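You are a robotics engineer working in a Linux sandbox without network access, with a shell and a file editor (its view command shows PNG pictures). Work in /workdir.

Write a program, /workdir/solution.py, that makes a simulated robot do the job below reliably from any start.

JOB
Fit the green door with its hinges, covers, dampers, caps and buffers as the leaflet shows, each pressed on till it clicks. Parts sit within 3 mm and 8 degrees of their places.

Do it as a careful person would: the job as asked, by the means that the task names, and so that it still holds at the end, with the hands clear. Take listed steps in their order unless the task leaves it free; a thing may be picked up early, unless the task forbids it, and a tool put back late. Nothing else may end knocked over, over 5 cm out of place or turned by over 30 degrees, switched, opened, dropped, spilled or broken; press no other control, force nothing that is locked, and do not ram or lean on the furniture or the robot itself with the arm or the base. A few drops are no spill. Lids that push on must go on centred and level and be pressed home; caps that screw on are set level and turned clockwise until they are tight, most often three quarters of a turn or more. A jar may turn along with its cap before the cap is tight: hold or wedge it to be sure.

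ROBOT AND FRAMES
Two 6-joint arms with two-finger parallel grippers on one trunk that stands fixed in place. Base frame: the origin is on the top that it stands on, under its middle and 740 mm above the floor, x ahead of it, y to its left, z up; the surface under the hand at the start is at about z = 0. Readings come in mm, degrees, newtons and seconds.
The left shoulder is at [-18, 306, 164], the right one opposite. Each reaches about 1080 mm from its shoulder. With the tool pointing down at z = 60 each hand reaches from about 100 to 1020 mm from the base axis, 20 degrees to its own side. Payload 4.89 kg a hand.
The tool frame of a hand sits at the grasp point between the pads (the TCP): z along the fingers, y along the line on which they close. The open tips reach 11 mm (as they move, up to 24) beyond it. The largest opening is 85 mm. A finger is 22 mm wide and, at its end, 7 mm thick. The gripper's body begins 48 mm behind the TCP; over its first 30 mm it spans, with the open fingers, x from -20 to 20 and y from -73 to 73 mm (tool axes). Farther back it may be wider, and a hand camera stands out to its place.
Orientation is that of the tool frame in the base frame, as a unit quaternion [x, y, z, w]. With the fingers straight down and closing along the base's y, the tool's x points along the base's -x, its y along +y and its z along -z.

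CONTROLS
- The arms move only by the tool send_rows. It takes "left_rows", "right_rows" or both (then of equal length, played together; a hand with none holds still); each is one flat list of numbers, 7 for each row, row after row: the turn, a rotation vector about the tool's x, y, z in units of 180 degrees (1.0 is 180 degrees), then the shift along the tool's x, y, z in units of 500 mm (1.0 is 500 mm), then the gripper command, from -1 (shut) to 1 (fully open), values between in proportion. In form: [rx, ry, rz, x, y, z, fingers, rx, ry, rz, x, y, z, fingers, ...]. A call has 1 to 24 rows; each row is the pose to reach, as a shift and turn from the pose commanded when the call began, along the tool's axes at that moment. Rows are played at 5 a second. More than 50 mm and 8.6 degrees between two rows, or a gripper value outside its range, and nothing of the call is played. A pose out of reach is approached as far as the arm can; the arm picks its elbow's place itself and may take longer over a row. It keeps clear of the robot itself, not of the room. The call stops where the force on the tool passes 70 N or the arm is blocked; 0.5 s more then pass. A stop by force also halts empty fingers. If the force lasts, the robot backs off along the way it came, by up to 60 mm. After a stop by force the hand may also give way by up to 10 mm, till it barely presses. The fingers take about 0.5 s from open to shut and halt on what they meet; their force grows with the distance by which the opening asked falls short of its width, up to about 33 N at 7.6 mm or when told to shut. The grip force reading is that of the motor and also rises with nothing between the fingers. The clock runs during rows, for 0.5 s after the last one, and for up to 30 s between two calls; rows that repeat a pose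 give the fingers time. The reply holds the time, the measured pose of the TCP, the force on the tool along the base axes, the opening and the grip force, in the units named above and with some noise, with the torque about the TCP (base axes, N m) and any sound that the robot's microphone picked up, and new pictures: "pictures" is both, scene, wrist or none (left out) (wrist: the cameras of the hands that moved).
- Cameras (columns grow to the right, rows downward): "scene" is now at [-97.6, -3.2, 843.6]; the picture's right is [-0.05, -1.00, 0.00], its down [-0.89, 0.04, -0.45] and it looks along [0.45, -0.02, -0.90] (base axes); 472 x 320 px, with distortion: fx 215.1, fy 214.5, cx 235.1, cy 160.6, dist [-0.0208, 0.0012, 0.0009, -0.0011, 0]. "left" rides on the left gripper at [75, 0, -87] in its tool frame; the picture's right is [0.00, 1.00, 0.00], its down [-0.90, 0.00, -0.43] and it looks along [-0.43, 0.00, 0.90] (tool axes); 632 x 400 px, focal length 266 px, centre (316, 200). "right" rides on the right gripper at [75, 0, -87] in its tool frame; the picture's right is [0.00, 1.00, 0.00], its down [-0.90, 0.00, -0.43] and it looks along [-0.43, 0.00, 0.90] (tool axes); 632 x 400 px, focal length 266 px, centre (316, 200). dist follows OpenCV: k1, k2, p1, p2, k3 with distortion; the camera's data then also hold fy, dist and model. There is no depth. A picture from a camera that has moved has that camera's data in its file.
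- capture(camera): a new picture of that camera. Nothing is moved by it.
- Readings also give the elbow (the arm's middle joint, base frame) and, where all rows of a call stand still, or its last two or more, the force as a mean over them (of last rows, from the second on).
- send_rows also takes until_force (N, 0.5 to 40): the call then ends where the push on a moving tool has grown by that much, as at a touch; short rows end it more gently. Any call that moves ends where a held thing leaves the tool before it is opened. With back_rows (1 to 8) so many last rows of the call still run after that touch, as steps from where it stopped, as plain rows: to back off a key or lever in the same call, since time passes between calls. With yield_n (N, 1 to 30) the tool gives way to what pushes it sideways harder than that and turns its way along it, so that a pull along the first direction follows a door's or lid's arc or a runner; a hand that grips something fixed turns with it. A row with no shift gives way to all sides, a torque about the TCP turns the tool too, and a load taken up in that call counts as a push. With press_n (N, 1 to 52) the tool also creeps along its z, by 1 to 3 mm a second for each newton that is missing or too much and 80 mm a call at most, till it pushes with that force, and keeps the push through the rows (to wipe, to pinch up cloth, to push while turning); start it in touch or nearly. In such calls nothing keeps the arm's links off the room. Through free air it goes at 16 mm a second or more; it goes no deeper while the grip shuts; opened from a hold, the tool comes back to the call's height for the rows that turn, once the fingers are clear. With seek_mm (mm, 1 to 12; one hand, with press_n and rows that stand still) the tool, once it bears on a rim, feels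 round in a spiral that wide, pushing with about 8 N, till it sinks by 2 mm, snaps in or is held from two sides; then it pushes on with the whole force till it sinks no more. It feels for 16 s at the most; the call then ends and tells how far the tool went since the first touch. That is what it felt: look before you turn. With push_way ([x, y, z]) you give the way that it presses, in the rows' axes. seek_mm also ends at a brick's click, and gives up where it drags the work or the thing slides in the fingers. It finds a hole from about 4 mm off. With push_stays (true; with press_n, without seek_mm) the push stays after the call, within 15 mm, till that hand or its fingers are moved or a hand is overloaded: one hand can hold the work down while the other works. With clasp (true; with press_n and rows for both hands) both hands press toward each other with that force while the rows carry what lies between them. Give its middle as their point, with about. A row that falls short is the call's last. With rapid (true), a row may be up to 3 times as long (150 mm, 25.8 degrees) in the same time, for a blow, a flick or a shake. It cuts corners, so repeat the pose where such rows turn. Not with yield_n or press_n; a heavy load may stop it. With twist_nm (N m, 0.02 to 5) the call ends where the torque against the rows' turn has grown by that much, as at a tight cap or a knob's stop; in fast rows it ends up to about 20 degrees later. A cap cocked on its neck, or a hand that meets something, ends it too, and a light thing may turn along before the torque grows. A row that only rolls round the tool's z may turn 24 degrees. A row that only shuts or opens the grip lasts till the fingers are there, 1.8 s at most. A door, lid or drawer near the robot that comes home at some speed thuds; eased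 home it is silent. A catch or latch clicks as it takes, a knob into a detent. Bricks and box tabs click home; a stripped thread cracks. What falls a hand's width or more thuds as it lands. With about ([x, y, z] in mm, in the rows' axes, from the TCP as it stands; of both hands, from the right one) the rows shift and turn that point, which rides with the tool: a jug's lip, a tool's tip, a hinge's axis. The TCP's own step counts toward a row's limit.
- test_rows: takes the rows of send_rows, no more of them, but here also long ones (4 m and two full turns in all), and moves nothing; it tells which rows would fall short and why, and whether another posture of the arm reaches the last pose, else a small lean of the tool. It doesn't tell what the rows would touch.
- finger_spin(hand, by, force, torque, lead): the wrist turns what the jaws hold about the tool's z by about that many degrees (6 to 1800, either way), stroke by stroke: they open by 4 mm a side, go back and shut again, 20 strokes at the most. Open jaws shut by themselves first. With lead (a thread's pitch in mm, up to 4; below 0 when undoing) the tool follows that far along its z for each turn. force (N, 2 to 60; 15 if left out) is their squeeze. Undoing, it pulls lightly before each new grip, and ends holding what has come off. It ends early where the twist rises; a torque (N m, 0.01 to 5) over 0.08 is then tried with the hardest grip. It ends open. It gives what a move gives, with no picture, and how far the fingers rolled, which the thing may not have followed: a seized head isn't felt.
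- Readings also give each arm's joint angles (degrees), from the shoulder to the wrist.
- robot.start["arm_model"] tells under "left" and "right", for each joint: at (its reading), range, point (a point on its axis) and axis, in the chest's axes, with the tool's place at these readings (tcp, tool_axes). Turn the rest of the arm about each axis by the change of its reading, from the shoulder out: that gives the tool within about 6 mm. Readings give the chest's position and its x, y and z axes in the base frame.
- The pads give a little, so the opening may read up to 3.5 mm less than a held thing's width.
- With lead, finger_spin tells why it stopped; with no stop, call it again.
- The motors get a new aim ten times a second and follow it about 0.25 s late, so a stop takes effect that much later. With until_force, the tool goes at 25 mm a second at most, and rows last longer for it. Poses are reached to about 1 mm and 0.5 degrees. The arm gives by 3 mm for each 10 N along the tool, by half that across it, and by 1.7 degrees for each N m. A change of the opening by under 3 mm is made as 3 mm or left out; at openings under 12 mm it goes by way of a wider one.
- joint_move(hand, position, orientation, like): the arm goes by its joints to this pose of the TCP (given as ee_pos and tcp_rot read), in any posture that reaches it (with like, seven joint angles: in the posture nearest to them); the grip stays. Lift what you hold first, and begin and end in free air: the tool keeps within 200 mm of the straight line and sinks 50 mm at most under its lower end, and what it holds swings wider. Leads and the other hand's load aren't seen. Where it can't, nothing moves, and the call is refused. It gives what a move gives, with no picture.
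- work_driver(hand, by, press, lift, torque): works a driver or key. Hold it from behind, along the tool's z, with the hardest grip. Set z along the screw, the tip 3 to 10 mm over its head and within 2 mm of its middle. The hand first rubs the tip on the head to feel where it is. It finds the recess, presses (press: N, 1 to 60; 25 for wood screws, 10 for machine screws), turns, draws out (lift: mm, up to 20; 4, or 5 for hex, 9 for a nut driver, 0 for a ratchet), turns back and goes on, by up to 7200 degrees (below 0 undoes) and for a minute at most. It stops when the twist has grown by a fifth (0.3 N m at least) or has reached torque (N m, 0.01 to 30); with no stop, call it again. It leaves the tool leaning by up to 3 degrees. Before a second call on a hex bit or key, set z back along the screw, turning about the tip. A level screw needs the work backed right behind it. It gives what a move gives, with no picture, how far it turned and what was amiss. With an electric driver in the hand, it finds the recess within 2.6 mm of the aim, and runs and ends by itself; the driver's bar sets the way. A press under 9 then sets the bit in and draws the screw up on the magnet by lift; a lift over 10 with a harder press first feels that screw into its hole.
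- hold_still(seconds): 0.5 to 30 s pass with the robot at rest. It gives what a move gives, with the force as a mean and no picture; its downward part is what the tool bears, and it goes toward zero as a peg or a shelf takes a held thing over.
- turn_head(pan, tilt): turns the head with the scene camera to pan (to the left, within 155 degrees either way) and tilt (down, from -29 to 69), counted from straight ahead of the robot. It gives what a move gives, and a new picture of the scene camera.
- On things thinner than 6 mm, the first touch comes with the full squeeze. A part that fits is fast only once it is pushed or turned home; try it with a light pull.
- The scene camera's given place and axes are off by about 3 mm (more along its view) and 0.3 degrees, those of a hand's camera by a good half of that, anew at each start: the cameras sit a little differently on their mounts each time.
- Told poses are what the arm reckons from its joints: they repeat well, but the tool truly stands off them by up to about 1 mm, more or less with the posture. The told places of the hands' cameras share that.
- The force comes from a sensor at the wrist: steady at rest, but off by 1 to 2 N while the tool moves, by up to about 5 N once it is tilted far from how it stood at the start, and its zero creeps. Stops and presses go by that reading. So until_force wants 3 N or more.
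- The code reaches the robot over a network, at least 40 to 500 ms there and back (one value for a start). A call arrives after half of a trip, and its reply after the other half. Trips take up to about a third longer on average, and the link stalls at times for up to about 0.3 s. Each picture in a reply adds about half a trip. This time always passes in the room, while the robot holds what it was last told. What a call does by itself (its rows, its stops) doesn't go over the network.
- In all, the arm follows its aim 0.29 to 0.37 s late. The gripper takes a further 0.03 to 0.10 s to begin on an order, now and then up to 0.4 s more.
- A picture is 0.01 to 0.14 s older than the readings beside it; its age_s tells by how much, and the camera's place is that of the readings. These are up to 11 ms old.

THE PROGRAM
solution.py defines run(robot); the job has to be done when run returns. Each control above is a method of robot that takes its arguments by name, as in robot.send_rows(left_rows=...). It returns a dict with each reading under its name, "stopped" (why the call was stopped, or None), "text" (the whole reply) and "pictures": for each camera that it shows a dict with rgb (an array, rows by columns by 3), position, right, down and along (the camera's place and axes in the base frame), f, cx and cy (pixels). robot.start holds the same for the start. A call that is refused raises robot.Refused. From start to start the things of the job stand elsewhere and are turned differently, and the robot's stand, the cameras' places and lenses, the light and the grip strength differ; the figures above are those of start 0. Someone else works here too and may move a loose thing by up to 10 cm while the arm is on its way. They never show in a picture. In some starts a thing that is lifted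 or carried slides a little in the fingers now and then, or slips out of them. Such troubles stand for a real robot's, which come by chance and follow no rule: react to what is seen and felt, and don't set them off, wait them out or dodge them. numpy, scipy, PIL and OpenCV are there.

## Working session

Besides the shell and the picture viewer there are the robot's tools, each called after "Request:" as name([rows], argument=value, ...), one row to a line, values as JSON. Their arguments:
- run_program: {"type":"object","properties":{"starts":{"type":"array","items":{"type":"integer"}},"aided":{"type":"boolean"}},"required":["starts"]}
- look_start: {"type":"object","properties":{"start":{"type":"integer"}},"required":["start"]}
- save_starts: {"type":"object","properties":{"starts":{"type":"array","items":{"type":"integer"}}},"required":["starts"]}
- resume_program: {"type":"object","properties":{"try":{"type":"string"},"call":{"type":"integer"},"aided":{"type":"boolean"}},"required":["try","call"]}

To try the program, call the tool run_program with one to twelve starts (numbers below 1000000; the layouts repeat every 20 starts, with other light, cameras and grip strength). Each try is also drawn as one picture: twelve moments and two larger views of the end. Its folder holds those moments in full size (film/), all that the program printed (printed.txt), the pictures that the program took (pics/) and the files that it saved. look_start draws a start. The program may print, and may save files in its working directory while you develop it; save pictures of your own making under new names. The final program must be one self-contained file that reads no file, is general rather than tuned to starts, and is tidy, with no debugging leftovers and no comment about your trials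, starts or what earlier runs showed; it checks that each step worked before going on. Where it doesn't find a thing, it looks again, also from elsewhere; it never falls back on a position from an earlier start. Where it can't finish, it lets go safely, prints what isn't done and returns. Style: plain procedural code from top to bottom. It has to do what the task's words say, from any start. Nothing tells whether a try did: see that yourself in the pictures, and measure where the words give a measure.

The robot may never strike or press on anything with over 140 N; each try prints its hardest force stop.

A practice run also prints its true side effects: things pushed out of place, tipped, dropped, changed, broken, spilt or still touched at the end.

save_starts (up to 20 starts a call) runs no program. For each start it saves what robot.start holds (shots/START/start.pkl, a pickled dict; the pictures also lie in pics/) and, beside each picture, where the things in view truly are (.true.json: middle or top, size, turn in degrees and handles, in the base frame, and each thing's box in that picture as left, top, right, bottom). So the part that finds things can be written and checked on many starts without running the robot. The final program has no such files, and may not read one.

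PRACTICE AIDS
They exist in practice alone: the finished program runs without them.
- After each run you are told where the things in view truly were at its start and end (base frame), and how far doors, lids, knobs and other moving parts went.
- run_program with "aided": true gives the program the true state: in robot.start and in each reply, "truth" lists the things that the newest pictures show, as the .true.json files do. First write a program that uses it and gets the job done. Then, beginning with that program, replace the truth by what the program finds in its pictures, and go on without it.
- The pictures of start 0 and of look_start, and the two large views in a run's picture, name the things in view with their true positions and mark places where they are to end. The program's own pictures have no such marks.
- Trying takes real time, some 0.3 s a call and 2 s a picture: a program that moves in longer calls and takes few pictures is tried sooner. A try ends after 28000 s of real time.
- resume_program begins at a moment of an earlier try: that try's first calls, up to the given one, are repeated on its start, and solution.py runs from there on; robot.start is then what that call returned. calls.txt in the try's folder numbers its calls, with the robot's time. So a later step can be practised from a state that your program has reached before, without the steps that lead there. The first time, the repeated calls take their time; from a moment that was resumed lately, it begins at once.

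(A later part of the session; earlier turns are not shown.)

```bash
cd /workdir && cat src/f_plan.py
```

```text
# ---------------------------------------------------------------- planning

# The ways to take each kind: the axis along which the fingers close, the slab between the two faces,
# the area of a firm hold, the best place for its middle, and a cost.
GRIPS = {
    "hinge": [(Y, box(19, 83, -8, 8, 8.5, 21.5), 250, (31, 0, 15), 0)],
    "cover": [(Y, box(-11, 11, -34.5, 34.5, -4, 3.5), 110, (0, 0, 1), 0),
              (X, box(-11.5, 11.5, -34, 34, -2, 3.5), 90, (0, 0, 1), 2)],
    "damper": [(Y, box(-13, 13, -11.5, 11.5, -10, 10), 290, (0, 0, 3), 0),
               (X, box(-25, 14, -3, 3, 1.5, 7.5), 36, (-5.5, 0, 4.5), 12),
               (Z, box(-13, 13, -11, 11, -10.5, 10.5), 330, (0, 0, 0), 14)],
    "cap": [(Y, box(-14.5, 14.5, -11.2, 11.2, -6, 5.5), 180, (0, 0, 1), 0),
            (X, box(-15, 15, -11, 11, 0, 5.5), 110, (0, 0, 3), 8),
            (Z, box(-14.5, 14.5, -11, 11, -6, 6), 330, (0, 0, 0), 14)],
    "buffer": [(Y, box(-0.5, 0.5, -7, 7, 0, 9), 7.5, (0, 0, 4.5), 0),
               (Y, box(-0.5, 0.5, -3.8, 3.8, -9, 0), 5.5, (0, 0, -5.5), 0),
               (Z, box(-3.2, 3.2, -3.2, 3.2, -9, 9), 36, (0, 0, 0), 6)],
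}
# Where a fingertip presses each kind home, and with about what force it clicks.
PRESS_SPOTS = {"hinge": (-9, 0, 2), "cover": (-1, 0, 4), "damper": (0, 0, 10.5), "cap": (0, 0, 6), "buffer": (0, 0, 9)}
CLICK_FORCE = {"hinge": 22, "cover": 18, "damper": 16, "cap": 8, "buffer": 14}
DOOR_WEIGHT, HOLD_FORCES = 7.0, (16, 26, 38, 50)
HOVER, BACK_OFF, HANDOVER_COST = 26.0, 45.0, 35.0


@functools.cache
def grasps(kind):
    """All grasps of a kind: tool poses in the part's frame, with widths, costs, families and fingertip corners."""
    found = []
    for number, (axis, slab, enough, aim, extra) in enumerate(GRIPS[kind]):
        half = np.diag(slab)[:3]
        across, width = np.eye(3)[axis], 2 * half[axis]
        counts = [1 if k == axis else max(1, round(3 * half[k])) for k in range(3)]
        face = put(slab, list(itertools.product(*((2 * np.arange(n) + 1) / n - 1 for n in counts)))) - aim
        cell = 8 * half.prod() / width / len(face)
        tips = [(x, y * (width / 2 + 3), tip_reach(width)) for x in (-10.7, 10.7) for y in (-1, 1)]
        for degrees, offset in itertools.product(range(0, 360, 15), np.arange(-48, 55, 1.0 if kind == "buffer" else 3.0)):
            way = turn(axis, degrees)[:3, (axis + 1) % 3]
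            side = np.cross(across, way)
            beside = face[np.abs(face @ side - offset) < 10.4]
            ahead = beside @ way
            for short in np.r_[-4:6:1.0, 6:17:2.0] if len(beside) else ():
                depth = ahead.max() - short
                held = (ahead < depth - 0.5) & (ahead > depth - 30)
                share = held.sum() * cell / enough
                for flip in (1, -1) if share > 0.45 else ():
                    T = shift(*(aim + offset * side + (depth - tip_reach(width)) * way))
                    T[:3, :3] = np.c_[flip * side, flip * across, way]
                    cost = (extra + 25 * max(0, 1 - share) + 0.25 * norm(beside[held].mean(0)) + 0.1 * abs(offset)
                            + 2 * max(0, 3.5 - depth + ahead[held].mean()) + 0.05 * abs(short))
                    found.append((T, width, cost, hash((number, degrees, flip, round(offset / 6))), put(T, tips)))
    return SimpleNamespace(**dict(zip(("pose", "width", "cost", "family", "tips"), map(np.array, zip(*found)))))


@functools.cache
def own_cost(kind, k):
    """How near the fingers come, in a grasp, to those pieces of the part that they are not to touch."""
    g = grasps(kind)
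    return 10 * shortfall(box_gap(g.pose[k] @ gripper_boxes(g.width[k] + 4), MODELS[kind].boxes, 3), 0.9, 1.9)


def shortfall(gap, least, wanted):
    """A cost from 0, at the wanted gap, to 1 at the least one, and endless below that."""
    return np.inf if gap < least else (max(0.0, wanted - gap) / (wanted - least)) ** 2


def boxes_near(boxes, point, distance):
    return boxes[point_gaps(point, boxes) < distance]


def swept_fingers(width, gape):
    """Boxes round the fingers as they come along the tool's z and shut from the gape to the width."""
    wide = gripper_boxes(gape)[:10]
    return np.concatenate([wide, gripper_boxes((width + gape) / 2)[:10:5], shift(0, 0, -15) @ wide, shift(0, 0, -35) @ wide])


def room_cost(tool, width, gapes, boxes):
    """How tight it is for the gripper to come to a pose and to open or shut there; and the gape to use."""
    shut = tool @ gripper_boxes(width)
    tight = 12 * shortfall(min(box_gap(shut[:10], boxes, 3), box_gap(shut[10:], boxes, 9) - 6), 0.6, 2.0)
    best = np.inf, None
    for wider, cost in gapes if tight < np.inf else ():
        gape = min(width + wider, FULL_OPEN)
        gap = box_gap(tool @ swept_fingers(width, gape), boxes, 3)
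        best = min(best, (cost + 12 * shortfall(gap, 0.4, 2.0), gape), key=lambda b: b[0])
        if best[0] < cost + 2:
            break
    return tight + best[0], best[1]


def reach_cost(hand, poses, boxes, other=None):
    """How awkward these tool poses are for an arm; endless if it can't take one of them."""
    postures = [solve_arm(hand, T) for T in poses]
    if any(q is None for q in postures) or np.ptp(postures, axis=0).max() > 45:
        return np.inf
    q = np.array(postures)
    gap = arm_gap(hand, q, hand_balls(0)[:6], boxes, other or base_balls(OTHER[hand]), hand_too=False).min()
    limit = np.minimum(q - JOINT_LOW, JOINT_HIGH - q).min()
    return 8 * shortfall(gap, 6, 30) + 4 * shortfall(limit, 1, 15)


def way_out(load, tool, boxes):
    """A free way for the hand with a part, as a shift: up, or more or less back along the tool."""
    load = np.concatenate([load, tool @ gripper_boxes(0)[10:]])
    higher = boxes[corners(boxes)[:, :, Z].max(1) > corners(load)[:, :, Z].min() + 14]
    start = min(box_gap(load, higher), 1) - 1.5
    for way in (UP, unit(UP - tool[:3, Z]), -tool[:3, Z], unit(2 * UP - 3 * tool[:3, Z] * (1, 1, 0))):
        if all(box_gap(shift(*way * far) @ load, higher, 3) > start for far in (6, 14, 24, 36, BACK_OFF)):
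            return way * BACK_OFF
    return None


PICK_GAPES = ((20, 0), (12, 3), (7, 8), (4, 16))
RELEASE_GAPES = ((12, 0), (7, 2), (4, 6))


def lean_cost(tilt):
    return np.where(tilt < 64, tilt / 8 + (tilt / 22) ** 2, np.inf)


def arm_cost(hand, tool, boxes, kind, seat):
    """The cost of a hand's coming to a tool pose, and at a seat that of the other's holding the door."""
    way = [tool, shift(0, 0, BACK_OFF) @ tool, tool @ shift(0, 0, -BACK_OFF)]
    across = abs(tool[Y, 3] - W.board[Y, 3]) / 40 * (near_hand(tool[:3, 3]) != hand)
    cost = reach_cost(hand, way, boxes) + across
    return cost if seat is None or cost == np.inf else cost + plan_hold(hand, way, kind, seat)[0]


def make_stop(kind, pose, seat, grasp, width, gapes, near):
    """What it takes to get the fingers to a part at a pose, and away again."""
    tool = pose @ grasp
    tight, gape = room_cost(tool, width, gapes, near)
    way = way_out(pose @ MODELS[kind].boxes, tool, near) if tight < np.inf else None
    return SimpleNamespace(cost=np.inf if way is None else tight, gape=gape, way=way, grasp=grasp, width=width,
                           pose=pose, seat=seat, lift=0 if seat is None else (inv(W.door @ seat) @ pose)[Z, 3])


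def make_site(kind, pose, boxes, gapes, seat=None, extra=0.0):
    """A pose at which a part is to be taken or left, with a first guess at the cost of each grasp there."""
    g = grasps(kind)
    tilt = np.degrees(np.arccos(np.clip(-g.pose[:, :3, Z] @ pose[Z, :3], -1, 1)))
    guess = extra + lean_cost(tilt)
    gaps = point_gaps(put(pose, g.tips[guess < np.inf]), boxes_near(boxes, pose[:3, 3], 90)).min((1, 2), initial=9)
    guess[guess < np.inf] += np.where(gaps < 0.6, np.inf, 12 * (np.maximum(0, 2 - gaps) / 1.4) ** 2)
    return SimpleNamespace(kind=kind, pose=pose, seat=seat, gapes=gapes, guess=guess, boxes=boxes,
                           near=boxes_near(boxes, pose[:3, 3], 230), arms={}, room={})


def site_cost(site, hand, k, limit):
    """The cost of a grasp at a site for a hand, or anything above the limit once that is passed."""
    g = grasps(site.kind)
    tool = site.pose @ g.pose[k]
    key = hand, *np.round(tool[:3, :3].ravel() * 8), *np.round(tool[:3, 3] / 20)
    if key not in site.arms:
        site.arms[key] = arm_cost(hand, tool, site.boxes, site.kind, site.seat)
    cost = site.guess[k] + site.arms[key]
    if cost >= limit or own_cost(site.kind, k) == np.inf:
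        return np.inf
    if k not in site.room:
        site.room[k] = make_stop(site.kind, site.pose, site.seat, g.pose[k], g.width[k], site.gapes, site.near)
    return cost + site.room[k].cost + own_cost(site.kind, k) / 2


def stop_at(site, hand, k):
    return SimpleNamespace(hand=hand, **vars(site.room[k]))


def in_order(table):
    """The finite entries of a table, least first, as (value, row, column)."""
    rows, columns = np.nonzero(np.isfinite(table))
    order = np.argsort(table[rows, columns])
    return zip(table[rows, columns][order], rows[order], columns[order])


def plan_direct(pick, places):
    best, tries = SimpleNamespace(cost=np.inf), 0
    own = grasps(pick.kind).cost
    for guess, j, k in in_order(np.array([own + pick.guess + place.guess for place in places])):
        tries += best.cost < np.inf
        if guess >= best.cost or tries > 600:
            break
        for hand in HANDS:
            cost = own[k] + site_cost(pick, hand, k, best.cost - own[k] - places[j].guess[k])
            if cost < best.cost:
                cost += site_cost(places[j], hand, k, best.cost - cost)
            if cost < best.cost:
                best = SimpleNamespace(cost=cost, pick=stop_at(pick, hand, k), place=stop_at(places[j], hand, k), meeting=None)
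    return best


def good_stops(sites, hand, count):
    """The best grasps at these sites for a hand, no two of one family."""
    g, found = grasps(sites[0].kind), {}
    for _, j, k in in_order(np.array([g.cost + site.guess for site in sites])):
        if len(found) >= count:
            break
        old = found.get(g.family[k], (np.inf,))[0]
        cost = g.cost[k] + site_cost(sites[j], hand, k, old - g.cost[k])
        if cost < old:
            found[g.family[k]] = cost, stop_at(sites[j], hand, k)
    return list(found.values())


def plan_meeting(giver, taker, boxes):
    """Where in the air a part is best passed from one grasp to the other: (cost, its pose)."""
    best = np.inf, None
    turns = Rotation.random(500, random_state=1).as_matrix()
    tilts = sum(np.degrees(np.arccos(-turns[:, Z] @ stop.grasp[:3, Z])) ** 2 for stop in (giver, taker)) / 1000
    for R, tilt in sorted(zip(turns, tilts), key=lambda t: t[1])[:200]:
        for place in (0, -60, 130), (0, 20, 150), (0, -40, 210):
            pose = shift(*put(W.board, place))
            pose[:3, :3], cost, balls = R, tilt + place[Z] / 60, None
            for stop in giver, taker:
                way = [pose @ stop.grasp @ shift(0, 0, -back) for back in (0, BACK_OFF)]
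                cost += reach_cost(stop.hand, way, boxes, balls) if cost < best[0] else np.inf
                if cost < best[0] and balls is None:
                    balls = arm_balls(stop.hand, solve_arm(stop.hand, way[0]), hand_balls(0)[:0])
                if cost < best[0] and box_gap(way[0] @ gripper_boxes(50), boxes) < 20:
                    cost = np.inf
            if cost < best[0]:
                best = cost, pose
    return best


def plan_handover(pick, places, limit):
    """Take the part with one hand and pass it to the other, which gets a better hold of it."""
    pairs, best = [], SimpleNamespace(cost=limit)
    for hand in HANDS:
        givers = good_stops([pick], hand, 60)
        for (a, giver), (b, taker) in itertools.product(givers, good_stops(places, OTHER[hand], 24) if givers else ()):
            pairs.append((HANDOVER_COST + a + b, giver, taker))
    meetings = 0
    for cost, giver, taker in sorted(pairs, key=lambda pair: pair[0]):
        if cost >= best.cost or meetings > (8 if best.cost < limit else 40):
            break
        for one, two, wider in (giver, taker, 10), (taker, giver, 14):
            moving = np.concatenate([swept_fingers(one.width, min(one.width + wider, FULL_OPEN)), gripper_boxes(one.width)])
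            if cost < best.cost:
                cost += 8 * shortfall(box_gap(one.grasp @ moving, two.grasp @ gripper_boxes(two.width), 4), 1.4, 3.5)
        if cost < best.cost:
            meetings += 1
            more, pose = plan_meeting(giver, taker, pick.boxes)
            if cost + more < best.cost:
                best = SimpleNamespace(cost=cost + more, pick=giver, place=taker, meeting=pose)
    return best


def plan_carry(part, goals):
    """The best way to bring a part to one of the goals, each (pose, seat or None, cost); or None."""
    boxes = scene_boxes(part)
    pick = make_site(part.kind, part.pose, boxes, PICK_GAPES)
    pick.guess += W.random.uniform(0, 3 * part.setbacks, len(pick.guess))
    places = [make_site(part.kind, pose, boxes, RELEASE_GAPES, seat, cost) for pose, seat, cost in goals]
    best = plan_direct(pick, places)
    if best.cost > HANDOVER_COST + 15:
        best = min(best, plan_handover(pick, places, best.cost), key=lambda plan: plan.cost)
    return best if best.cost < np.inf else None


def plan_leave(hand, goals):
    """At which of the goals a hand can best leave its part, held as it is; or None."""
    part, boxes, best = W.load[hand], scene_boxes(), (np.inf, None)
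    for pose, seat, cost in goals:
        tool = pose @ inv(part.in_hand)
        cost += lean_cost(angle(tool[:3, Z], -UP))
        if cost < best[0]:
            stop = make_stop(part.kind, pose, seat, inv(part.in_hand), W.width[hand], RELEASE_GAPES,
                             boxes_near(boxes, pose[:3, 3], 230))
            cost += stop.cost
        if cost < best[0]:
            cost += arm_cost(hand, tool, boxes, part.kind, seat)
        if cost < best[0]:
            best = cost, SimpleNamespace(hand=hand, **vars(stop))
    return best[1]


def seat_goals(kind):
    """The free seats for a kind. A buffer may be let go with its stem part way in."""
    lifts = ((0, 0), (3, 3), (5, 7)) if kind == "buffer" else ((0, 0),)
    return [(W.door @ seat @ twin @ shift(0, 0, lift), seat @ twin, cost) for seat in free_seats(kind)
            for twin in twins(kind)[::3 if kind == "buffer" else 1] for lift, cost in lifts]


def work_boxes():
    """The room that the work on the hinges needs beside the door."""
    return W.door @ np.array(CUPS) @ box(0, 90, -15, 15, -40, 40)


def rest_goals(part, lying, on_door):
    """Places with room all round to lay a part down: best upright, else on its side or as it was lying."""
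    model, start = MODELS[part.kind], lying[:3, 3]
    things = np.concatenate([W.board @ SURROUNDINGS[1:], W.board @ BOARD_BOXES[1:], work_boxes(),
                             part_boxes(p for p in W.parts if p is not part)])
    grounds = [(W.board @ shift(0, 0, BOARD_TOP), 385 - model.radius, 135 - model.radius,
                np.concatenate([things, W.door @ MODELS["door"].boxes])),
               (W.board @ shift(0, -215, 0), 300, 20, np.concatenate([things, W.door @ MODELS["door"].boxes, HEAD_POST]))]
    if on_door:
        grounds.append((W.door @ shift(0, -15, 0), 100, 20, things[point_gaps(W.door[:3, 3], things) > 26]))
    attitudes = [(turn(Y, 93), 0)] if part.kind == "buffer" else [(np.eye(4), 0), (shift(*-start) @ lying, 40)]
    if part.kind in ("damper", "cap") and lying[Z, Z] < -0.5:
        attitudes += [(turn(X, 90), 20), (turn(X, -90), 20)]
    spots = []
    for ground, half_x, half_y, boxes in grounds:
        points = ground_grid(ground, half_x, half_y, 20).reshape(-1, 3)
        room = point_gaps(points + 5 * UP, boxes).min(1) - model.radius
        reach = norm(np.abs(points[:, :2]) - SHOULDER[:2], axis=1)
        costs = (np.maximum(0, 55 - room) / 3 + np.maximum(0, 330 - reach) / 20 + norm(points - start, axis=1) / 50
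                 + np.maximum(0, 230 - points[:, X]) / 10 + W.random.uniform(0, 2, len(points)))
        for _ in range(2):
            k = costs.argmin()
            if room[k] > 8:
                spots.append((costs[k], points[k], ground))
            costs[norm(points - points[k], axis=1) < 120] = np.inf
    goals = []
    for cost, point, ground in sorted(spots, key=lambda spot: spot[0])[:3]:
        for (attitude, more), yaw in itertools.product(attitudes, np.arange(0, 360, 45) + W.random.uniform(0, 45)):
            pose = turn(Z, yaw) @ attitude @ shift(*-model.middle)
            pose = shift(*point - ground[:3, 3]) @ ground @ shift(0, 0, 0.5 - put(pose, model.points)[:, Z].min()) @ pose
            goals.append((pose, None, cost + more))
    return goals


def steadiness(kind, seat, holds, force):
    """How far inside its bearing the load on the door stays, when it is held at points and a part is pressed on."""
    if W.bearing is None or differs("door", W.bearing[0], W.door) > 2:
        points = door_bearing()
        W.bearing = W.door, ConvexHull(np.concatenate([points + c for c in circle(1, 4)])).equations
    spot = put(seat, PRESS_SPOTS[kind])[:2]
    loads = [(force * holds + push * spot) / (DOOR_WEIGHT + force + push) for push in (0, 1.2 * CLICK_FORCE[kind] + 3)]
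    return -(np.array(loads) @ W.bearing[1][:, :2].T + W.bearing[1][:, 2]).max((0, 2))


def fingertip_pose(point, yaw, lean=0.0, toward=0.0):
    """The tool with its shut fingertips on a point; its top leans that much toward a heading."""
    tilt = turn(Z, toward) @ turn(Y, lean) @ turn(Z, -toward)
    return shift(*point) @ tilt @ turn(Z, yaw) @ DOWN @ shift(0, 0, -tip_reach(0))


def plan_hold(worker, work_poses, kind, seat):
    """How the other hand is to hold the door while a part is pressed on: (cost, tool pose or None, force)."""
    if steadiness(kind, seat, np.zeros((1, 2)), 0)[0] > 14:
        return 0, None, 0
    hand, boxes, extra = OTHER[worker], scene_boxes(), hand_balls(0)
    middles, radii = arm_balls(worker, np.array([solve_arm(worker, T) for T in work_poses]), hand_balls(60))
    work = middles.reshape(-1, 3), np.tile(radii, len(work_poses))
    holds = ground_grid(np.eye(4), 160, 80, 20).reshape(-1, 3)
    margins = np.array([steadiness(kind, seat, holds[:, :2], force) for force in HOLD_FORCES])
    strains = np.where(margins < 3, np.inf, np.maximum(0, 28 - margins) / 3 + np.array(HOLD_FORCES)[:, None] / 12)
    points = put(W.door, holds)
    room = norm(points[:, None] - middles[0, -20:], axis=2).min(1)
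    costs = strains.min(0) + np.maximum(0, 230 - room) / 25 + norm(points - W.shoulder[hand], axis=1) / 300
    holes = W.door @ np.concatenate([CUPS @ box(-18, 18, -18, 18, 0, 1), BUFFER_HOLES @ box(-1, 1, -1, 1, 0, 1)])
    costs[(room < 70) | (point_gaps(points, np.concatenate([part_boxes(W.parts), holes])).min(1) < 26)] = np.inf
    best = np.inf, None, 0
    for _ in range(10):
        k = costs.argmin()
        if costs[k] + 0.5 >= best[0]:
            break
        away = np.degrees(np.arctan2(*(points[k] - middles[0, -20])[1::-1]))
        for lean, yaw in [(0, a) for a in range(0, 360, 45)] + list(itertools.product((15, 30), (90, 270))):
            cost = costs[k] + lean / 8
            pose = fingertip_pose(points[k], away + yaw, lean, away)
            q = solve_arm(hand, pose) if cost + 0.5 < best[0] else None
            if q is not None:
                cost += 6 * shortfall(ball_gap(*arm_balls(hand, q, extra), *work), 16, 50) + abs(q[5]) / 400
            if q is not None and cost < best[0]:
                cost += reach_cost(hand, [pose, shift(0, 0, 30) @ pose], boxes, base_balls(worker))
                if cost < best[0] and box_gap(shift(0, 0, 15) @ pose @ gripper_boxes(0), boxes) > 8:
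                    best = cost, pose, HOLD_FORCES[strains[:, k].argmin()]
        costs[norm(points - points[k], axis=1) < 30] = np.inf
    return best


def plan_press(part, seat):
    """How a hand is to press on a part with its shut fingertips: (hand, tool pose at the touch), or None."""
    boxes, best = scene_boxes(part), (np.inf, None)
    near = boxes_near(scene_boxes(), part.pose[:3, 3], 230)
    spot = put(part.pose, PRESS_SPOTS[part.kind])
    for hand, lean, yaw in itertools.product(HANDS, (0, 12, -12, 24, -24), range(0, 360, 15)):
        pose = W.door @ fingertip_pose(put(inv(W.door), spot), yaw, lean, yaw + 90)
        q = solve_arm(hand, pose)
        if q is not None and hand != W.holder:
            cost = abs(lean) / 2 + np.abs(q - posture(hand)).max() / 30 + norm(tool_pose(hand)[:3, 3] - spot) / 80
            if cost < best[0]:
                cost += 8 * shortfall(box_gap(shift(0, 0, 4 + abs(lean) / 8) @ pose @ gripper_boxes(0), near), 0.3, 3)
            if cost < best[0]:
                way = [pose, shift(0, 0, 25) @ pose]
                cost += reach_cost(hand, way, boxes, standing_balls(OTHER[hand]) if W.holder else None)
            if cost < best[0] and W.holder is None:
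                cost += plan_hold(hand, way, part.kind, seat)[0]
            if cost < best[0]:
                best = cost, (hand, pose)
    return best[1]
```

```bash
cd /workdir && cat src/g_act.py src/z_run.py; cat w/hooks.py; cat build.sh resume.sh w/sub.py
```

```text
# ---------------------------------------------------------------- handling

def force(hand):
    return np.array(W.reading[hand + "_contact_force"], float)


def go(hand, pose, width=None):
    q = solve_arm(hand, pose)
    if q is None:
        raise Setback(f"the {hand} arm can't reach {np.round(pose[:3, 3])}")
    travel(hand, q, width)


def back_off(hand, way, far):
    """Draw back from something that the hand may be pressing on."""
    goal = shift(*way * far) @ tool_pose(hand)
    slide(hand, goal, 8)
    if apart(tool_pose(hand), goal)[0] > 3:
        slide(hand, goal, 8)


def ease(hand, zero):
    """Give way till the hand bears on nothing, without letting go."""
    for _ in range(3):
        extra = force(hand) - zero
        if norm(extra) < 3:
            return
        T = tool_pose(hand)
        slide(hand, shift(*0.15 * (extra + T[:3, Z] * (T[:3, Z] @ extra))) @ T, 2, rest=1)


def come_down(hand, goal, way, slow, limit):
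    """Go to a pose along a way, over the last stretch by feel; tells how far short of it the hand has stopped."""
    above_it = shift(*-way * slow) @ goal
    if slide(hand, above_it, 5, rest=1, until_force=8):
        return (goal[:3, 3] - tool_pose(hand)[:3, 3]) @ way
    settle(hand, above_it)
    slide(hand, goal, 1.5, until_force=limit)
    return (goal[:3, 3] - tool_pose(hand)[:3, 3]) @ way


def close_on(part, pose, stop):
    """From the stand-off, bring the open fingers round a part and shut them."""
    hand, goal = stop.hand, pose @ stop.grasp
    short = come_down(hand, goal, goal[:3, Z], 8, 5)
    if short > 2:
        back_off(hand, -goal[:3, Z], BACK_OFF - short)
        raise Setback(f"the fingers met something on the way to the {part.kind}")
    off = (inv(tool_pose(hand)) @ goal)[:3, 3]
    set_fingers(hand, 0, 3)
    if abs(opening(hand) - stop.width + 1) > 3:
        set_fingers(hand, stop.gape)
        back_off(hand, -goal[:3, Z], BACK_OFF)
        raise Setback(f"the fingers did not shut rightly on the {part.kind}")
    W.width[hand] = opening(hand) + 1
    return shift(off[X], 0, off[Z]) @ inv(stop.grasp)


def pick_up(part, stop, views):
    hand, model = stop.hand, MODELS[part.kind]
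    go(hand, part.pose @ stop.grasp @ shift(0, 0, -BACK_OFF), stop.gape)
    view = take_view(hand)
    pose, score = fit(model, part.pose, [view], COARSE[2:], blinds(part), (part.pose, 2))
    hidden = len(edges_seen(model, part.pose, view, blinds(part))[0]) < 25
    if not hidden and (score < 0.25 or differs(part.kind, pose, part.pose) > 4):
        raise Setback(f"the {part.kind} is no longer as it was seen")
    keep = (0, 0, 0, 0, 0, 1e4 * (part.kind == "buffer"))
    part.pose, _ = fit(model, part.pose, views + [view], FINE, blinds(part), (part.pose, keep))
    part.in_hand = close_on(part, part.pose, stop)
    part.lying, part.pose, W.load[hand] = part.pose, None, part
    start = tool_pose(hand)
    if slide(hand, shift(*stop.way * 0.3) @ start, 4, until_force=20) or slide(hand, shift(*stop.way) @ start, 12):
        let_go(hand, stop.gape)
        raise Setback(f"the {part.kind} did not come up freely")


def let_go(hand, gape):
    """Open the fingers and draw back; the part is taken to stay where it is."""
    part, W.load[hand] = W.load[hand], None
    part.pose, part.in_hand = tool_pose(hand) @ part.in_hand, None
    set_fingers(hand, gape)
    back_off(hand, -tool_pose(hand)[:3, Z], BACK_OFF)


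def hand_over(part, giver, taker, meeting):
    """Pass the part to the other hand in the air."""
    go(giver.hand, meeting @ inv(part.in_hand))
    check_hand(giver.hand, take_view(giver.hand))
    pose = tool_pose(giver.hand) @ part.in_hand
    W.holder = giver.hand
    try:
        go(taker.hand, pose @ taker.grasp @ shift(0, 0, -BACK_OFF), min(taker.width + 14, FULL_OPEN))
    finally:
        W.holder = None
    view = take_view(taker.hand)
    check_grip(giver.hand)
    view.boxes = view.bare
    closing = np.abs(part.in_hand[Y, :3]).round()
    pose, _ = fit(MODELS[part.kind], pose, [view], COARSE, hold=(pose, np.r_[6, 6, 6, 100 + 3000 * (1 - closing)]))
    part.in_hand = close_on(part, pose, SimpleNamespace(**{**vars(taker), "gape": W.grip[taker.hand]}))
    W.load[giver.hand], W.load[taker.hand] = None, part
    set_fingers(giver.hand, giver.width + 10)
    back_off(giver.hand, -tool_pose(giver.hand)[:3, Z], BACK_OFF)


def lay_down(part, stop):
    hand, way = stop.hand, -unit(stop.way)
    go(hand, shift(*stop.way) @ stop.pose @ inv(part.in_hand))
    check_hand(hand, take_view(hand))
    short = come_down(hand, shift(*way * 3) @ stop.pose @ inv(part.in_hand), way, 12, 4)
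    if short > 12:
        back_off(hand, -way, BACK_OFF - short)
        raise Setback(f"something is in the way where the {part.kind} was to be laid")
    let_go(hand, stop.gape)


def hold_door(worker, work_poses, kind, seat):
    """Have the other hand hold the door down, if the press would tip it."""
    if any(solve_arm(worker, pose) is None for pose in work_poses):
        raise Setback(f"the {worker} arm can't reach the seat")
    cost, pose, push = plan_hold(worker, work_poses, kind, seat)
    if cost == np.inf:
        raise Setback("the door can't be held down for that")
    if pose is None:
        return
    hand, normal = OTHER[worker], W.door[:3, Z]
    go(hand, shift(*normal * 20) @ pose, 0)
    W.holder = hand
    if not -3.5 < come_down(hand, shift(*-normal * 4) @ pose, -normal, 9, 4) - 4 < 6:
        W.door_known = False
        raise Setback("the hand did not meet the door where it was")
    way = [float(v) for v in -normal @ pose[:3, :3]]
    play(hand, [tool_pose(hand)] * 6, press_n=push, push_way=way, push_stays=True)


def leave_door():
    if W.holder is not None:
        hand, W.holder = W.holder, None
        back_off(hand, UP, 45)


def feel_in(hand, way):
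    """Feel round on a rim, with a light push, for where the part goes in."""
    pose = tool_pose(hand)
    play(hand, [pose] * 3, press_n=9, seek_mm=3, push_way=[float(v) for v in way @ pose[:3, :3]])


def press(hand, kind, zero, height):
    """Press toward the door in small steps till the part clicks, the force is ample or the door gives way."""
    way, clicks = -W.door[:3, Z], W.clicks
    for _ in range(16):
        pushing = (zero - force(hand)) @ way
        if W.clicks > clicks or pushing > (CLICK_FORCE[kind] + 14 if height() < 5 else 12) or height() < -4.5:
            return
        step = np.clip(0.25 * (CLICK_FORCE[kind] - pushing), 1, 3)
        slide(hand, shift(*way * step) @ tool_pose(hand), 1, rest=1)


def put_on(part, stop):
    """Set the part on its seat and, where the grip allows it, press it home. Tells whether it has clicked."""
    hand, seat, clicks = stop.hand, stop.seat, W.clicks

    def tool(up):
        return W.door @ seat @ shift(0, 0, up) @ inv(part.in_hand)

    def height():
        return (inv(W.door @ seat) @ tool_pose(hand) @ part.in_hand)[Z, 3]

    def look_again(views):
        check_hand(hand, views[-1])
        track_door(views, seat if len(views) > 1 else None)
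        if differs(part.kind, part.in_hand, inv(stop.grasp)) > 4 or norm((W.door @ seat - stop.pose)[:2, 3]) > 12:
            raise Setback(f"the {part.kind} or the door has shifted")

    go(hand, tool(stop.lift + BACK_OFF))
    look_again([take_view(hand)])
    hold_door(hand, [tool(stop.lift), tool(stop.lift + BACK_OFF)], part.kind, seat)
    aside = glance(hand, tool(HOVER))
    go(hand, tool(HOVER))
    look_again([aside, take_view(hand)])
    zero, down = force(hand), -W.door[:3, Z]
    come_down(hand, tool(stop.lift or -1), down, 13 - stop.lift, 4)
    if stop.lift + 2 < height() < 14 and height() > 5:
        feel_in(hand, down)
    if height() > (10 if part.kind == "hinge" else 7):
        back_off(hand, -down, BACK_OFF - height())
        raise Setback(f"the {part.kind} did not go into its seat")
    if part.kind != "hinge" and stop.lift < 1 and W.clicks == clicks:
        press(hand, part.kind, zero, height)
    ease(hand, zero)
    let_go(hand, stop.gape)
    return W.clicks > clicks


def press_home(part, seat):
    """Press a part that lies on its seat with the shut fingertips. Tells whether it has clicked."""
    plan, clicks = plan_press(part, seat), W.clicks
    if plan is None:
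        raise Setback(f"no finger can get at the {part.kind}")
    (hand, pose), up = plan, W.door[:3, Z]

    def height():
        return put(inv(W.door @ seat) @ tool_pose(hand), (0, 0, tip_reach(0)))[Z] - PRESS_SPOTS[part.kind][Z]

    go(hand, shift(*up * 22) @ pose, 0)
    if W.holder is None:
        hold_door(hand, [pose, shift(*up * 22) @ pose], part.kind, seat)
    zero, lift = force(hand), max(0, (inv(W.door @ seat) @ part.pose)[Z, 3])
    come_down(hand, shift(*-up * (lift + 2)) @ pose, -up, lift + 7, 4)
    if height() < 12:
        press(hand, part.kind, zero, height)
    back_off(hand, up, BACK_OFF)
    return W.clicks > clicks
# ---------------------------------------------------------------- the job

def begin(robot):
    W.robot, W.reading, W.clicks, W.random = robot, {}, 0, np.random.default_rng(0)
    note(robot.start)
    W.grip = {hand: min(opening(hand), FULL_OPEN) for hand in HANDS}
    W.load, W.width, W.holder = dict.fromkeys(HANDS), dict.fromkeys(HANDS), None
    W.board, W.door, W.door_known, W.bearing = None, None, False, None
    W.parts = [new_part(kind) for kind in KINDS for _ in SEATS[kind]]
    W.shoulder = {"left": SHOULDER, "right": put(MIRROR, SHOULDER)}
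    W.mount, W.rise = {camera: np.eye(4) for camera in (*HANDS, "scene")}, np.eye(4)
    views = [make_view(camera, picture) for camera, picture in robot.start["pictures"].items()]
    W.camera = {view.camera: inv(view.tool) @ view.told for view in views if view.camera in HANDS}
    return views


def take_stock(views):
    """Find the board, the door and the parts."""
    for pan, tilt in (0, 62), (25, 55), (-25, 55), (None, None):
        W.board, W.door = rough_board(views), rough_door(views)
        if W.board is not None or pan is None:
            break
        views = views + [make_view("scene", note(W.robot.turn_head(pan=pan, tilt=tilt))["pictures"]["scene"])]
    if W.board is None:
        raise Setback("the board can't be found")
    views = survey(SURVEY)
    find_board(views)
    if not find_door(views):
        search_door()
    W.door_known = calibrate(views) > 0.4
    find_parts(views)


def hand_with(part):
    return next((hand for hand in HANDS if W.load[hand] is part), None)


def take(part, plan, views):
    if plan.pick.hand != views[-1].camera:
        seen = part.pose
        with contextlib.suppress(NoView):
            views = inspect(part, [plan.pick.hand])
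        if differs(part.kind, part.pose, seen) > 5:
            raise Setback(f"the {part.kind} is no longer as it was seen")
        part.pose = min((part.pose @ twin for twin in twins(part.kind)), key=lambda pose: apart(pose, seen)[1])
    pick_up(part, plan.pick, views)
    if plan.meeting is not None:
        hand_over(part, plan.pick, plan.place, plan.meeting)


def put_aside(part, views=None, on_door=True):
    """Bring a part to where there is room round it."""
    hand = hand_with(part)
    if hand is None:
        plan = plan_carry(part, rest_goals(part, part.pose, on_door))
        if plan is None:
            raise Setback(f"the fingers can't get at a {part.kind}")
        take(part, plan, views)
        stop = plan.place
    else:
        stop = (plan_leave(hand, rest_goals(part, part.lying, on_door))
                or plan_leave(hand, rest_goals(part, DOWN @ part.in_hand, on_door)))
        if stop is None:
            raise Setback(f"there is no place to lay the {part.kind}")
    lay_down(part, stop)


def seat_under(part, far=3.0):
    """The free seat on which a part lies ready to be pressed, if there is one."""
    for _, seat, _ in seat_goals(part.kind):
        if any(differs(part.kind, part.pose, W.door @ seat @ shift(0, 0, up)) < far for up in (0, 2, 4)):
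            return seat
    return None


def confirm(part, seat, clicked):
    """See whether a part that was pressed on sits at its place."""
    hand = min(HANDS, key=lambda hand: norm(tool_pose(hand)[:3, 3] - middle_of(part)) + 200 * (hand == W.holder))
    leave_door()
    part.pose = W.door @ seat
    view = take_view(hand)
    pose, score = fit(MODELS[part.kind], part.pose, [view], FINE, blinds(part), (part.pose, 5))
    if not clicked or score < 0.3 or differs(part.kind, pose, part.pose) > 2.5:
        track_door(inspect(part))
        if differs(part.kind, part.pose, W.door @ seat) > (4 if clicked else 2):
            raise Setback(f"the {part.kind} does not sit at its place")
        part.presses += 1
        if not clicked and part.presses < 3:
            raise Setback(f"the {part.kind} has not clicked")
    part.seat, part.pose = seat, W.door @ seat


def work_on(part):
    """Take the next steps with a part, from whatever state it is in."""
    if not W.door_known:
        search_door()
    hand = hand_with(part)
    if hand is not None:
        check_hand(hand, take_view(hand))
        stop = plan_leave(hand, seat_goals(part.kind)) if part.setbacks % 3 else None
        if stop is None:
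            return put_aside(part)
    else:
        if part.pose is None:
            search_part(part)
        views = inspect(part)
        seat = seat_under(part)
        if seat is not None and part.setbacks % 4 != 3:
            return confirm(part, seat, press_home(part, seat))
        plan = plan_carry(part, seat_goals(part.kind))
        if plan is None:
            part.setbacks += 1
            return put_aside(part, views)
        take(part, plan, views)
        stop = plan.place
    confirm(part, stop.seat, put_on(part, stop) or press_home(part, stop.seat))


def clear_work_room():
    """Move those parts away that the hinges would come to lie over."""
    for part in W.parts:
        if part.kind != "hinge" and part.pose is not None and box_gap(part_boxes([part]), work_boxes()) < 12:
            put_aside(part, inspect(part), on_door=False)


def attempt(step, *arguments):
    """Try a step; after a setback, say so and take the holding hand off the door."""
    try:
        step(*arguments)
        return True
    except (Setback, W.robot.Refused) as trouble:
        print(f"Setback: {trouble}.")
        with contextlib.suppress(Setback, W.robot.Refused):
            leave_door()
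        return False


def fit_parts():
    for kind in KINDS:
        while todo := [part for part in W.parts if part.kind == kind and part.seat is None]:
            part = next((p for p in W.load.values() if p is not None), min(todo, key=lambda p: p.setbacks // 4))
            if part.setbacks > 16:
                return
            if part.kind != kind:
                part.setbacks += not attempt(put_aside, part, None, False)
            elif not attempt(work_on, part):
                part.setbacks += 1


def withdraw(hand):
    """Lay down what the hand still holds and raise it clear of the work."""
    if W.load[hand] is not None:
        put_aside(W.load[hand])
    make_way(hand, (put(W.door, [(x, 0, 0) for x in (-120, 0, 120)]), np.full(3, 150.0)))


def run(robot):
    views = begin(robot)
    if attempt(take_stock, views) or attempt(take_stock, views):
        attempt(clear_work_room)
        fit_parts()
        for hand in HANDS:
            attempt(withdraw, hand)
    missing = [part.kind for part in W.parts if part.seat is None]
    print("Not fitted: " + ", ".join(missing) + "." if missing else "All parts are fitted.")
# ---------------------------------------------------------------- dev hooks
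import pickle, time, traceback, base64
DEV = SimpleNamespace(views=[], tag="", log=[], t0=time.time(), calls=0, resume=None)
class Counting:
    def __init__(s, robot): s._r = robot; s.start = robot.start; s.Refused = robot.Refused
    def __getattr__(s, name):
        def call(**k):
            r = getattr(s._r, name)(**k)
            DEV.calls += 1
            st = r.get("stopped")
            if st and "has grown" not in st and "touch" not in st or k.get("seek_mm"):
                print(f"  <c{DEV.calls}> {st} | {r['text'][:260] if k.get('seek_mm') else ''}".replace("\n", " "))
            if r.get("heard") and r["heard"] != "snap": print(f"  <c{DEV.calls}> heard {r['heard']}")
            DEV.reply = r
            return r
        return call
_take_view = take_view
def take_view(camera):
    view = _take_view(camera)
    d = {k: v for k, v in vars(view).items() if k not in ("image", "rgb")}
    d.update(png=cv2.imencode(".png", view.rgb)[1], tag=DEV.tag, truth=DEV.reply.get("truth"), time=W.reading["time_s"],
             opening=opening(camera) if camera in HANDS else None, state=pickle.dumps(dev_state()))
    view.number = len(DEV.views)
    DEV.views.append(d)
    return view
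def dev_state():
    s = {k: v for k, v in vars(W).items() if k not in ("robot", "reading")}
    s["reading"] = {k: v for k, v in W.reading.items() if k not in ("pictures", "text", "truth", "arm_model")}
    return s
def dev_save():
    pickle.dump({"views": DEV.views, "log": DEV.log, "state": dev_state()}, open("dev.pkl", "wb"))
_run, _begin = run, begin
def begin(robot):
    return _begin(robot if isinstance(robot, Counting) else Counting(robot))
def run(robot):
    import builtins, io
    np.set_printoptions(precision=2, suppress=True, linewidth=170)
    log, short = open("log.txt", "w"), []
    def both(*a):
        text = " ".join(map(str, a)); log.write(text + "\n"); log.flush()
        if not text.startswith(" "): builtins.print(text[:1500])
    globals()["print"] = both
    try:
        if DEV.resume:
            vars(W).update(pickle.loads(base64.b64decode(DEV.resume))); W.robot = Counting(robot); note(robot.start)
            DEV.calls = DEV.first
            (globals().get("experiment") or fit_parts)()
            print("left:", [part.kind for part in W.parts if part.seat is None])
        else:
            (globals().get("experiment") or _run)(robot)
    except Exception:
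        print(traceback.format_exc())
    dev_save()
    print("dev: sim", W.reading["time_s"], "real", round(time.time() - DEV.t0), "cpu", round(time.process_time()), "views", len(DEV.views))
def _brief(v):
    if isinstance(v, np.ndarray) and v.shape == (4, 4):
        return f"{v[:3, 3].round(1)}{Rotation.from_matrix(v[:3, :3]).as_euler('ZYX', degrees=True).round(1)}".replace("  ", " ").replace("[ ", "[").replace(" ]", "]")
    if isinstance(v, (float, np.floating)): return f"{v:.2f}"
    if isinstance(v, tuple): return "(" + ", ".join(map(_brief, v)) + ")"
    return str(v) if isinstance(v, (str, bool, int, np.bool_, type(None))) else "."
def trace(name, before=None, after=None):
    f = globals()[name]
    def g(*a, **k):
        b = before(*a, **k) if before else None
        r = f(*a, **k)
        if after is not False:
            print(f"  [{W.reading['time_s']:.0f} c{DEV.calls} v{len(DEV.views)-1}] {name} {after(r, b, *a, **k) if after else _brief(r)}")
        return r
    globals()[name] = g
def _stop(s): return f"{s.hand[0]} w{s.width:.0f}/{s.gape:.0f} t{angle((s.pose @ s.grasp)[:3, 2], -UP):.0f} at {s.grasp[:3, 3].round(0)} room {s.cost:.0f}" + (f" lift {s.lift:.0f}" if s.lift > .1 else "")
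def _plan(r, b, part, goals):
    what = part.kind + (" to seat" if goals and goals[0][1] is not None else " ASIDE")
    if r is None: return f"{what} NONE cpu {time.process_time() - b:.0f}"
    return f"{what} c{r.cost:.0f} {_stop(r.pick)} -> {_stop(r.place)} {r.place.pose[:2, 3].round()}{' HANDOVER' * (r.meeting is not None)} cpu {time.process_time() - b:.0f}"
def _checkpoint(part):
    DEV.tag = part.kind
    DEV.log.append(("state", DEV.calls, pickle.dumps(dev_state())))
    print(f" == {part.kind} c{DEV.calls} t{W.reading['time_s']:.0f} setbacks {part.setbacks}")
    if time.time() - DEV.t0 > 2600: raise RuntimeError("dev time limit")
trace("work_on", _checkpoint, False)
trace("plan_carry", lambda *a, **k: time.process_time(), _plan)
trace("plan_leave", None, lambda r, b, *a: r and _stop(r))
trace("track_door", lambda *a: W.door, lambda r, b, v, seat=None: f"{r:.2f} d{_brief(inv(b @ (np.eye(4) if seat is None else seat)) @ W.door @ (np.eye(4) if seat is None else seat))}")
trace("check_hand", lambda h, v: W.load[h].in_hand, lambda r, b, h, v: f"{r:.2f} o{opening(h)} d{_brief(inv(b) @ W.load[h].in_hand)}")
trace("inspect", lambda p, *a: p.pose, lambda r, b, p, *a: f"{p.kind} {r[0].camera[0]} {_brief(p.pose)} moved {differs(p.kind, b, p.pose):.1f} m{refit(p, r)[1]:.2f}")
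trace("come_down", None, lambda r, b, h, *a: f"{h[0]} short {r:.1f}")
trace("feel_in", lambda h, w: tool_pose(h), lambda r, b, h, w: f"moved {(tool_pose(h) - b)[:3, 3].round(1)}")
trace("press", lambda h, k, z, height: (height(), W.clicks), lambda r, b, h, k, z, height: f"{b[0]:.1f}->{height():.1f} f{(force(h) - z).round(0)} clicks {W.clicks - b[1]}")
trace("close_on", None, lambda r, b, p, pose, stop: f"o{opening(stop.hand)} f{force(stop.hand).round(0)}")
trace("hold_door", None, lambda r, b, *a: f"{W.holder and (put(inv(W.door), put(tool_pose(W.holder), (0, 0, tip_reach(0)))).round(1), force(W.holder).round(0))}".replace("array", ""))
trace("calibrate", None, lambda r, b, v: f"{r:.2f} door {_brief(W.door)} rise {W.rise[2, 3]:.1f}")
trace("search_door", None, lambda r, b: _brief(W.door))
trace("search_part", None, lambda r, b, p: _brief(p.pose))
trace("take_stock", None, lambda r, b, v: " ".join(f"{p.kind[:3]}{None if p.pose is None else middle_of(p).round()}" for p in W.parts))
trace("confirm", None, lambda r, b, p, seat, c: f"{p.kind} DONE clicked {c}")
#!/bin/bash
# build.sh            -> clean solution.py ; build.sh dev [experiment.py] -> with hooks
cd /workdir
python3 - "$@" <<'P'
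import glob,sys
parts=[open(f).read().strip('\n') for f in sorted(glob.glob('src/[a-z]_*.py'))]
if len(sys.argv)>1:
    parts+= [open(f).read().strip('\n') for f in ['w/hooks.py']+sys.argv[2:]]
open('solution.py','w').write('\n\n\n'.join(parts)+'\n')
P
python3 -c "import ast;ast.parse(open('solution.py').read())" && wc -l solution.py
#!/bin/bash
# resume.sh RUN CALL [experiment.py]
cd /workdir
python3 - "$1" "$2" <<'P'
import pickle,sys,base64
d=pickle.load(open(f'runs/{sys.argv[1]}/dev.pkl','rb'))
s=[e for e in d['log'] if e[0]=='state' and e[1]==int(sys.argv[2])][-1]
open('w/resume.py','w').write(f'DEV.resume={base64.b64encode(s[2])!r}\nDEV.first={s[1]}\n')
P
./build.sh dev w/resume.py $3
def sub(path, old, new, count=1):
    path='/workdir/'+path
    s=open(path).read()
    assert old in s, (path, old)
    open(path,'w').write(s.replace(old,new,count))
def between(path, a, b, new):
    path='/workdir/'+path
    s=open(path).read(); i=s.index(a); j=s.index(b,i) if b else len(s)
    open(path,'w').write(s[:i]+new+s[j:])
```

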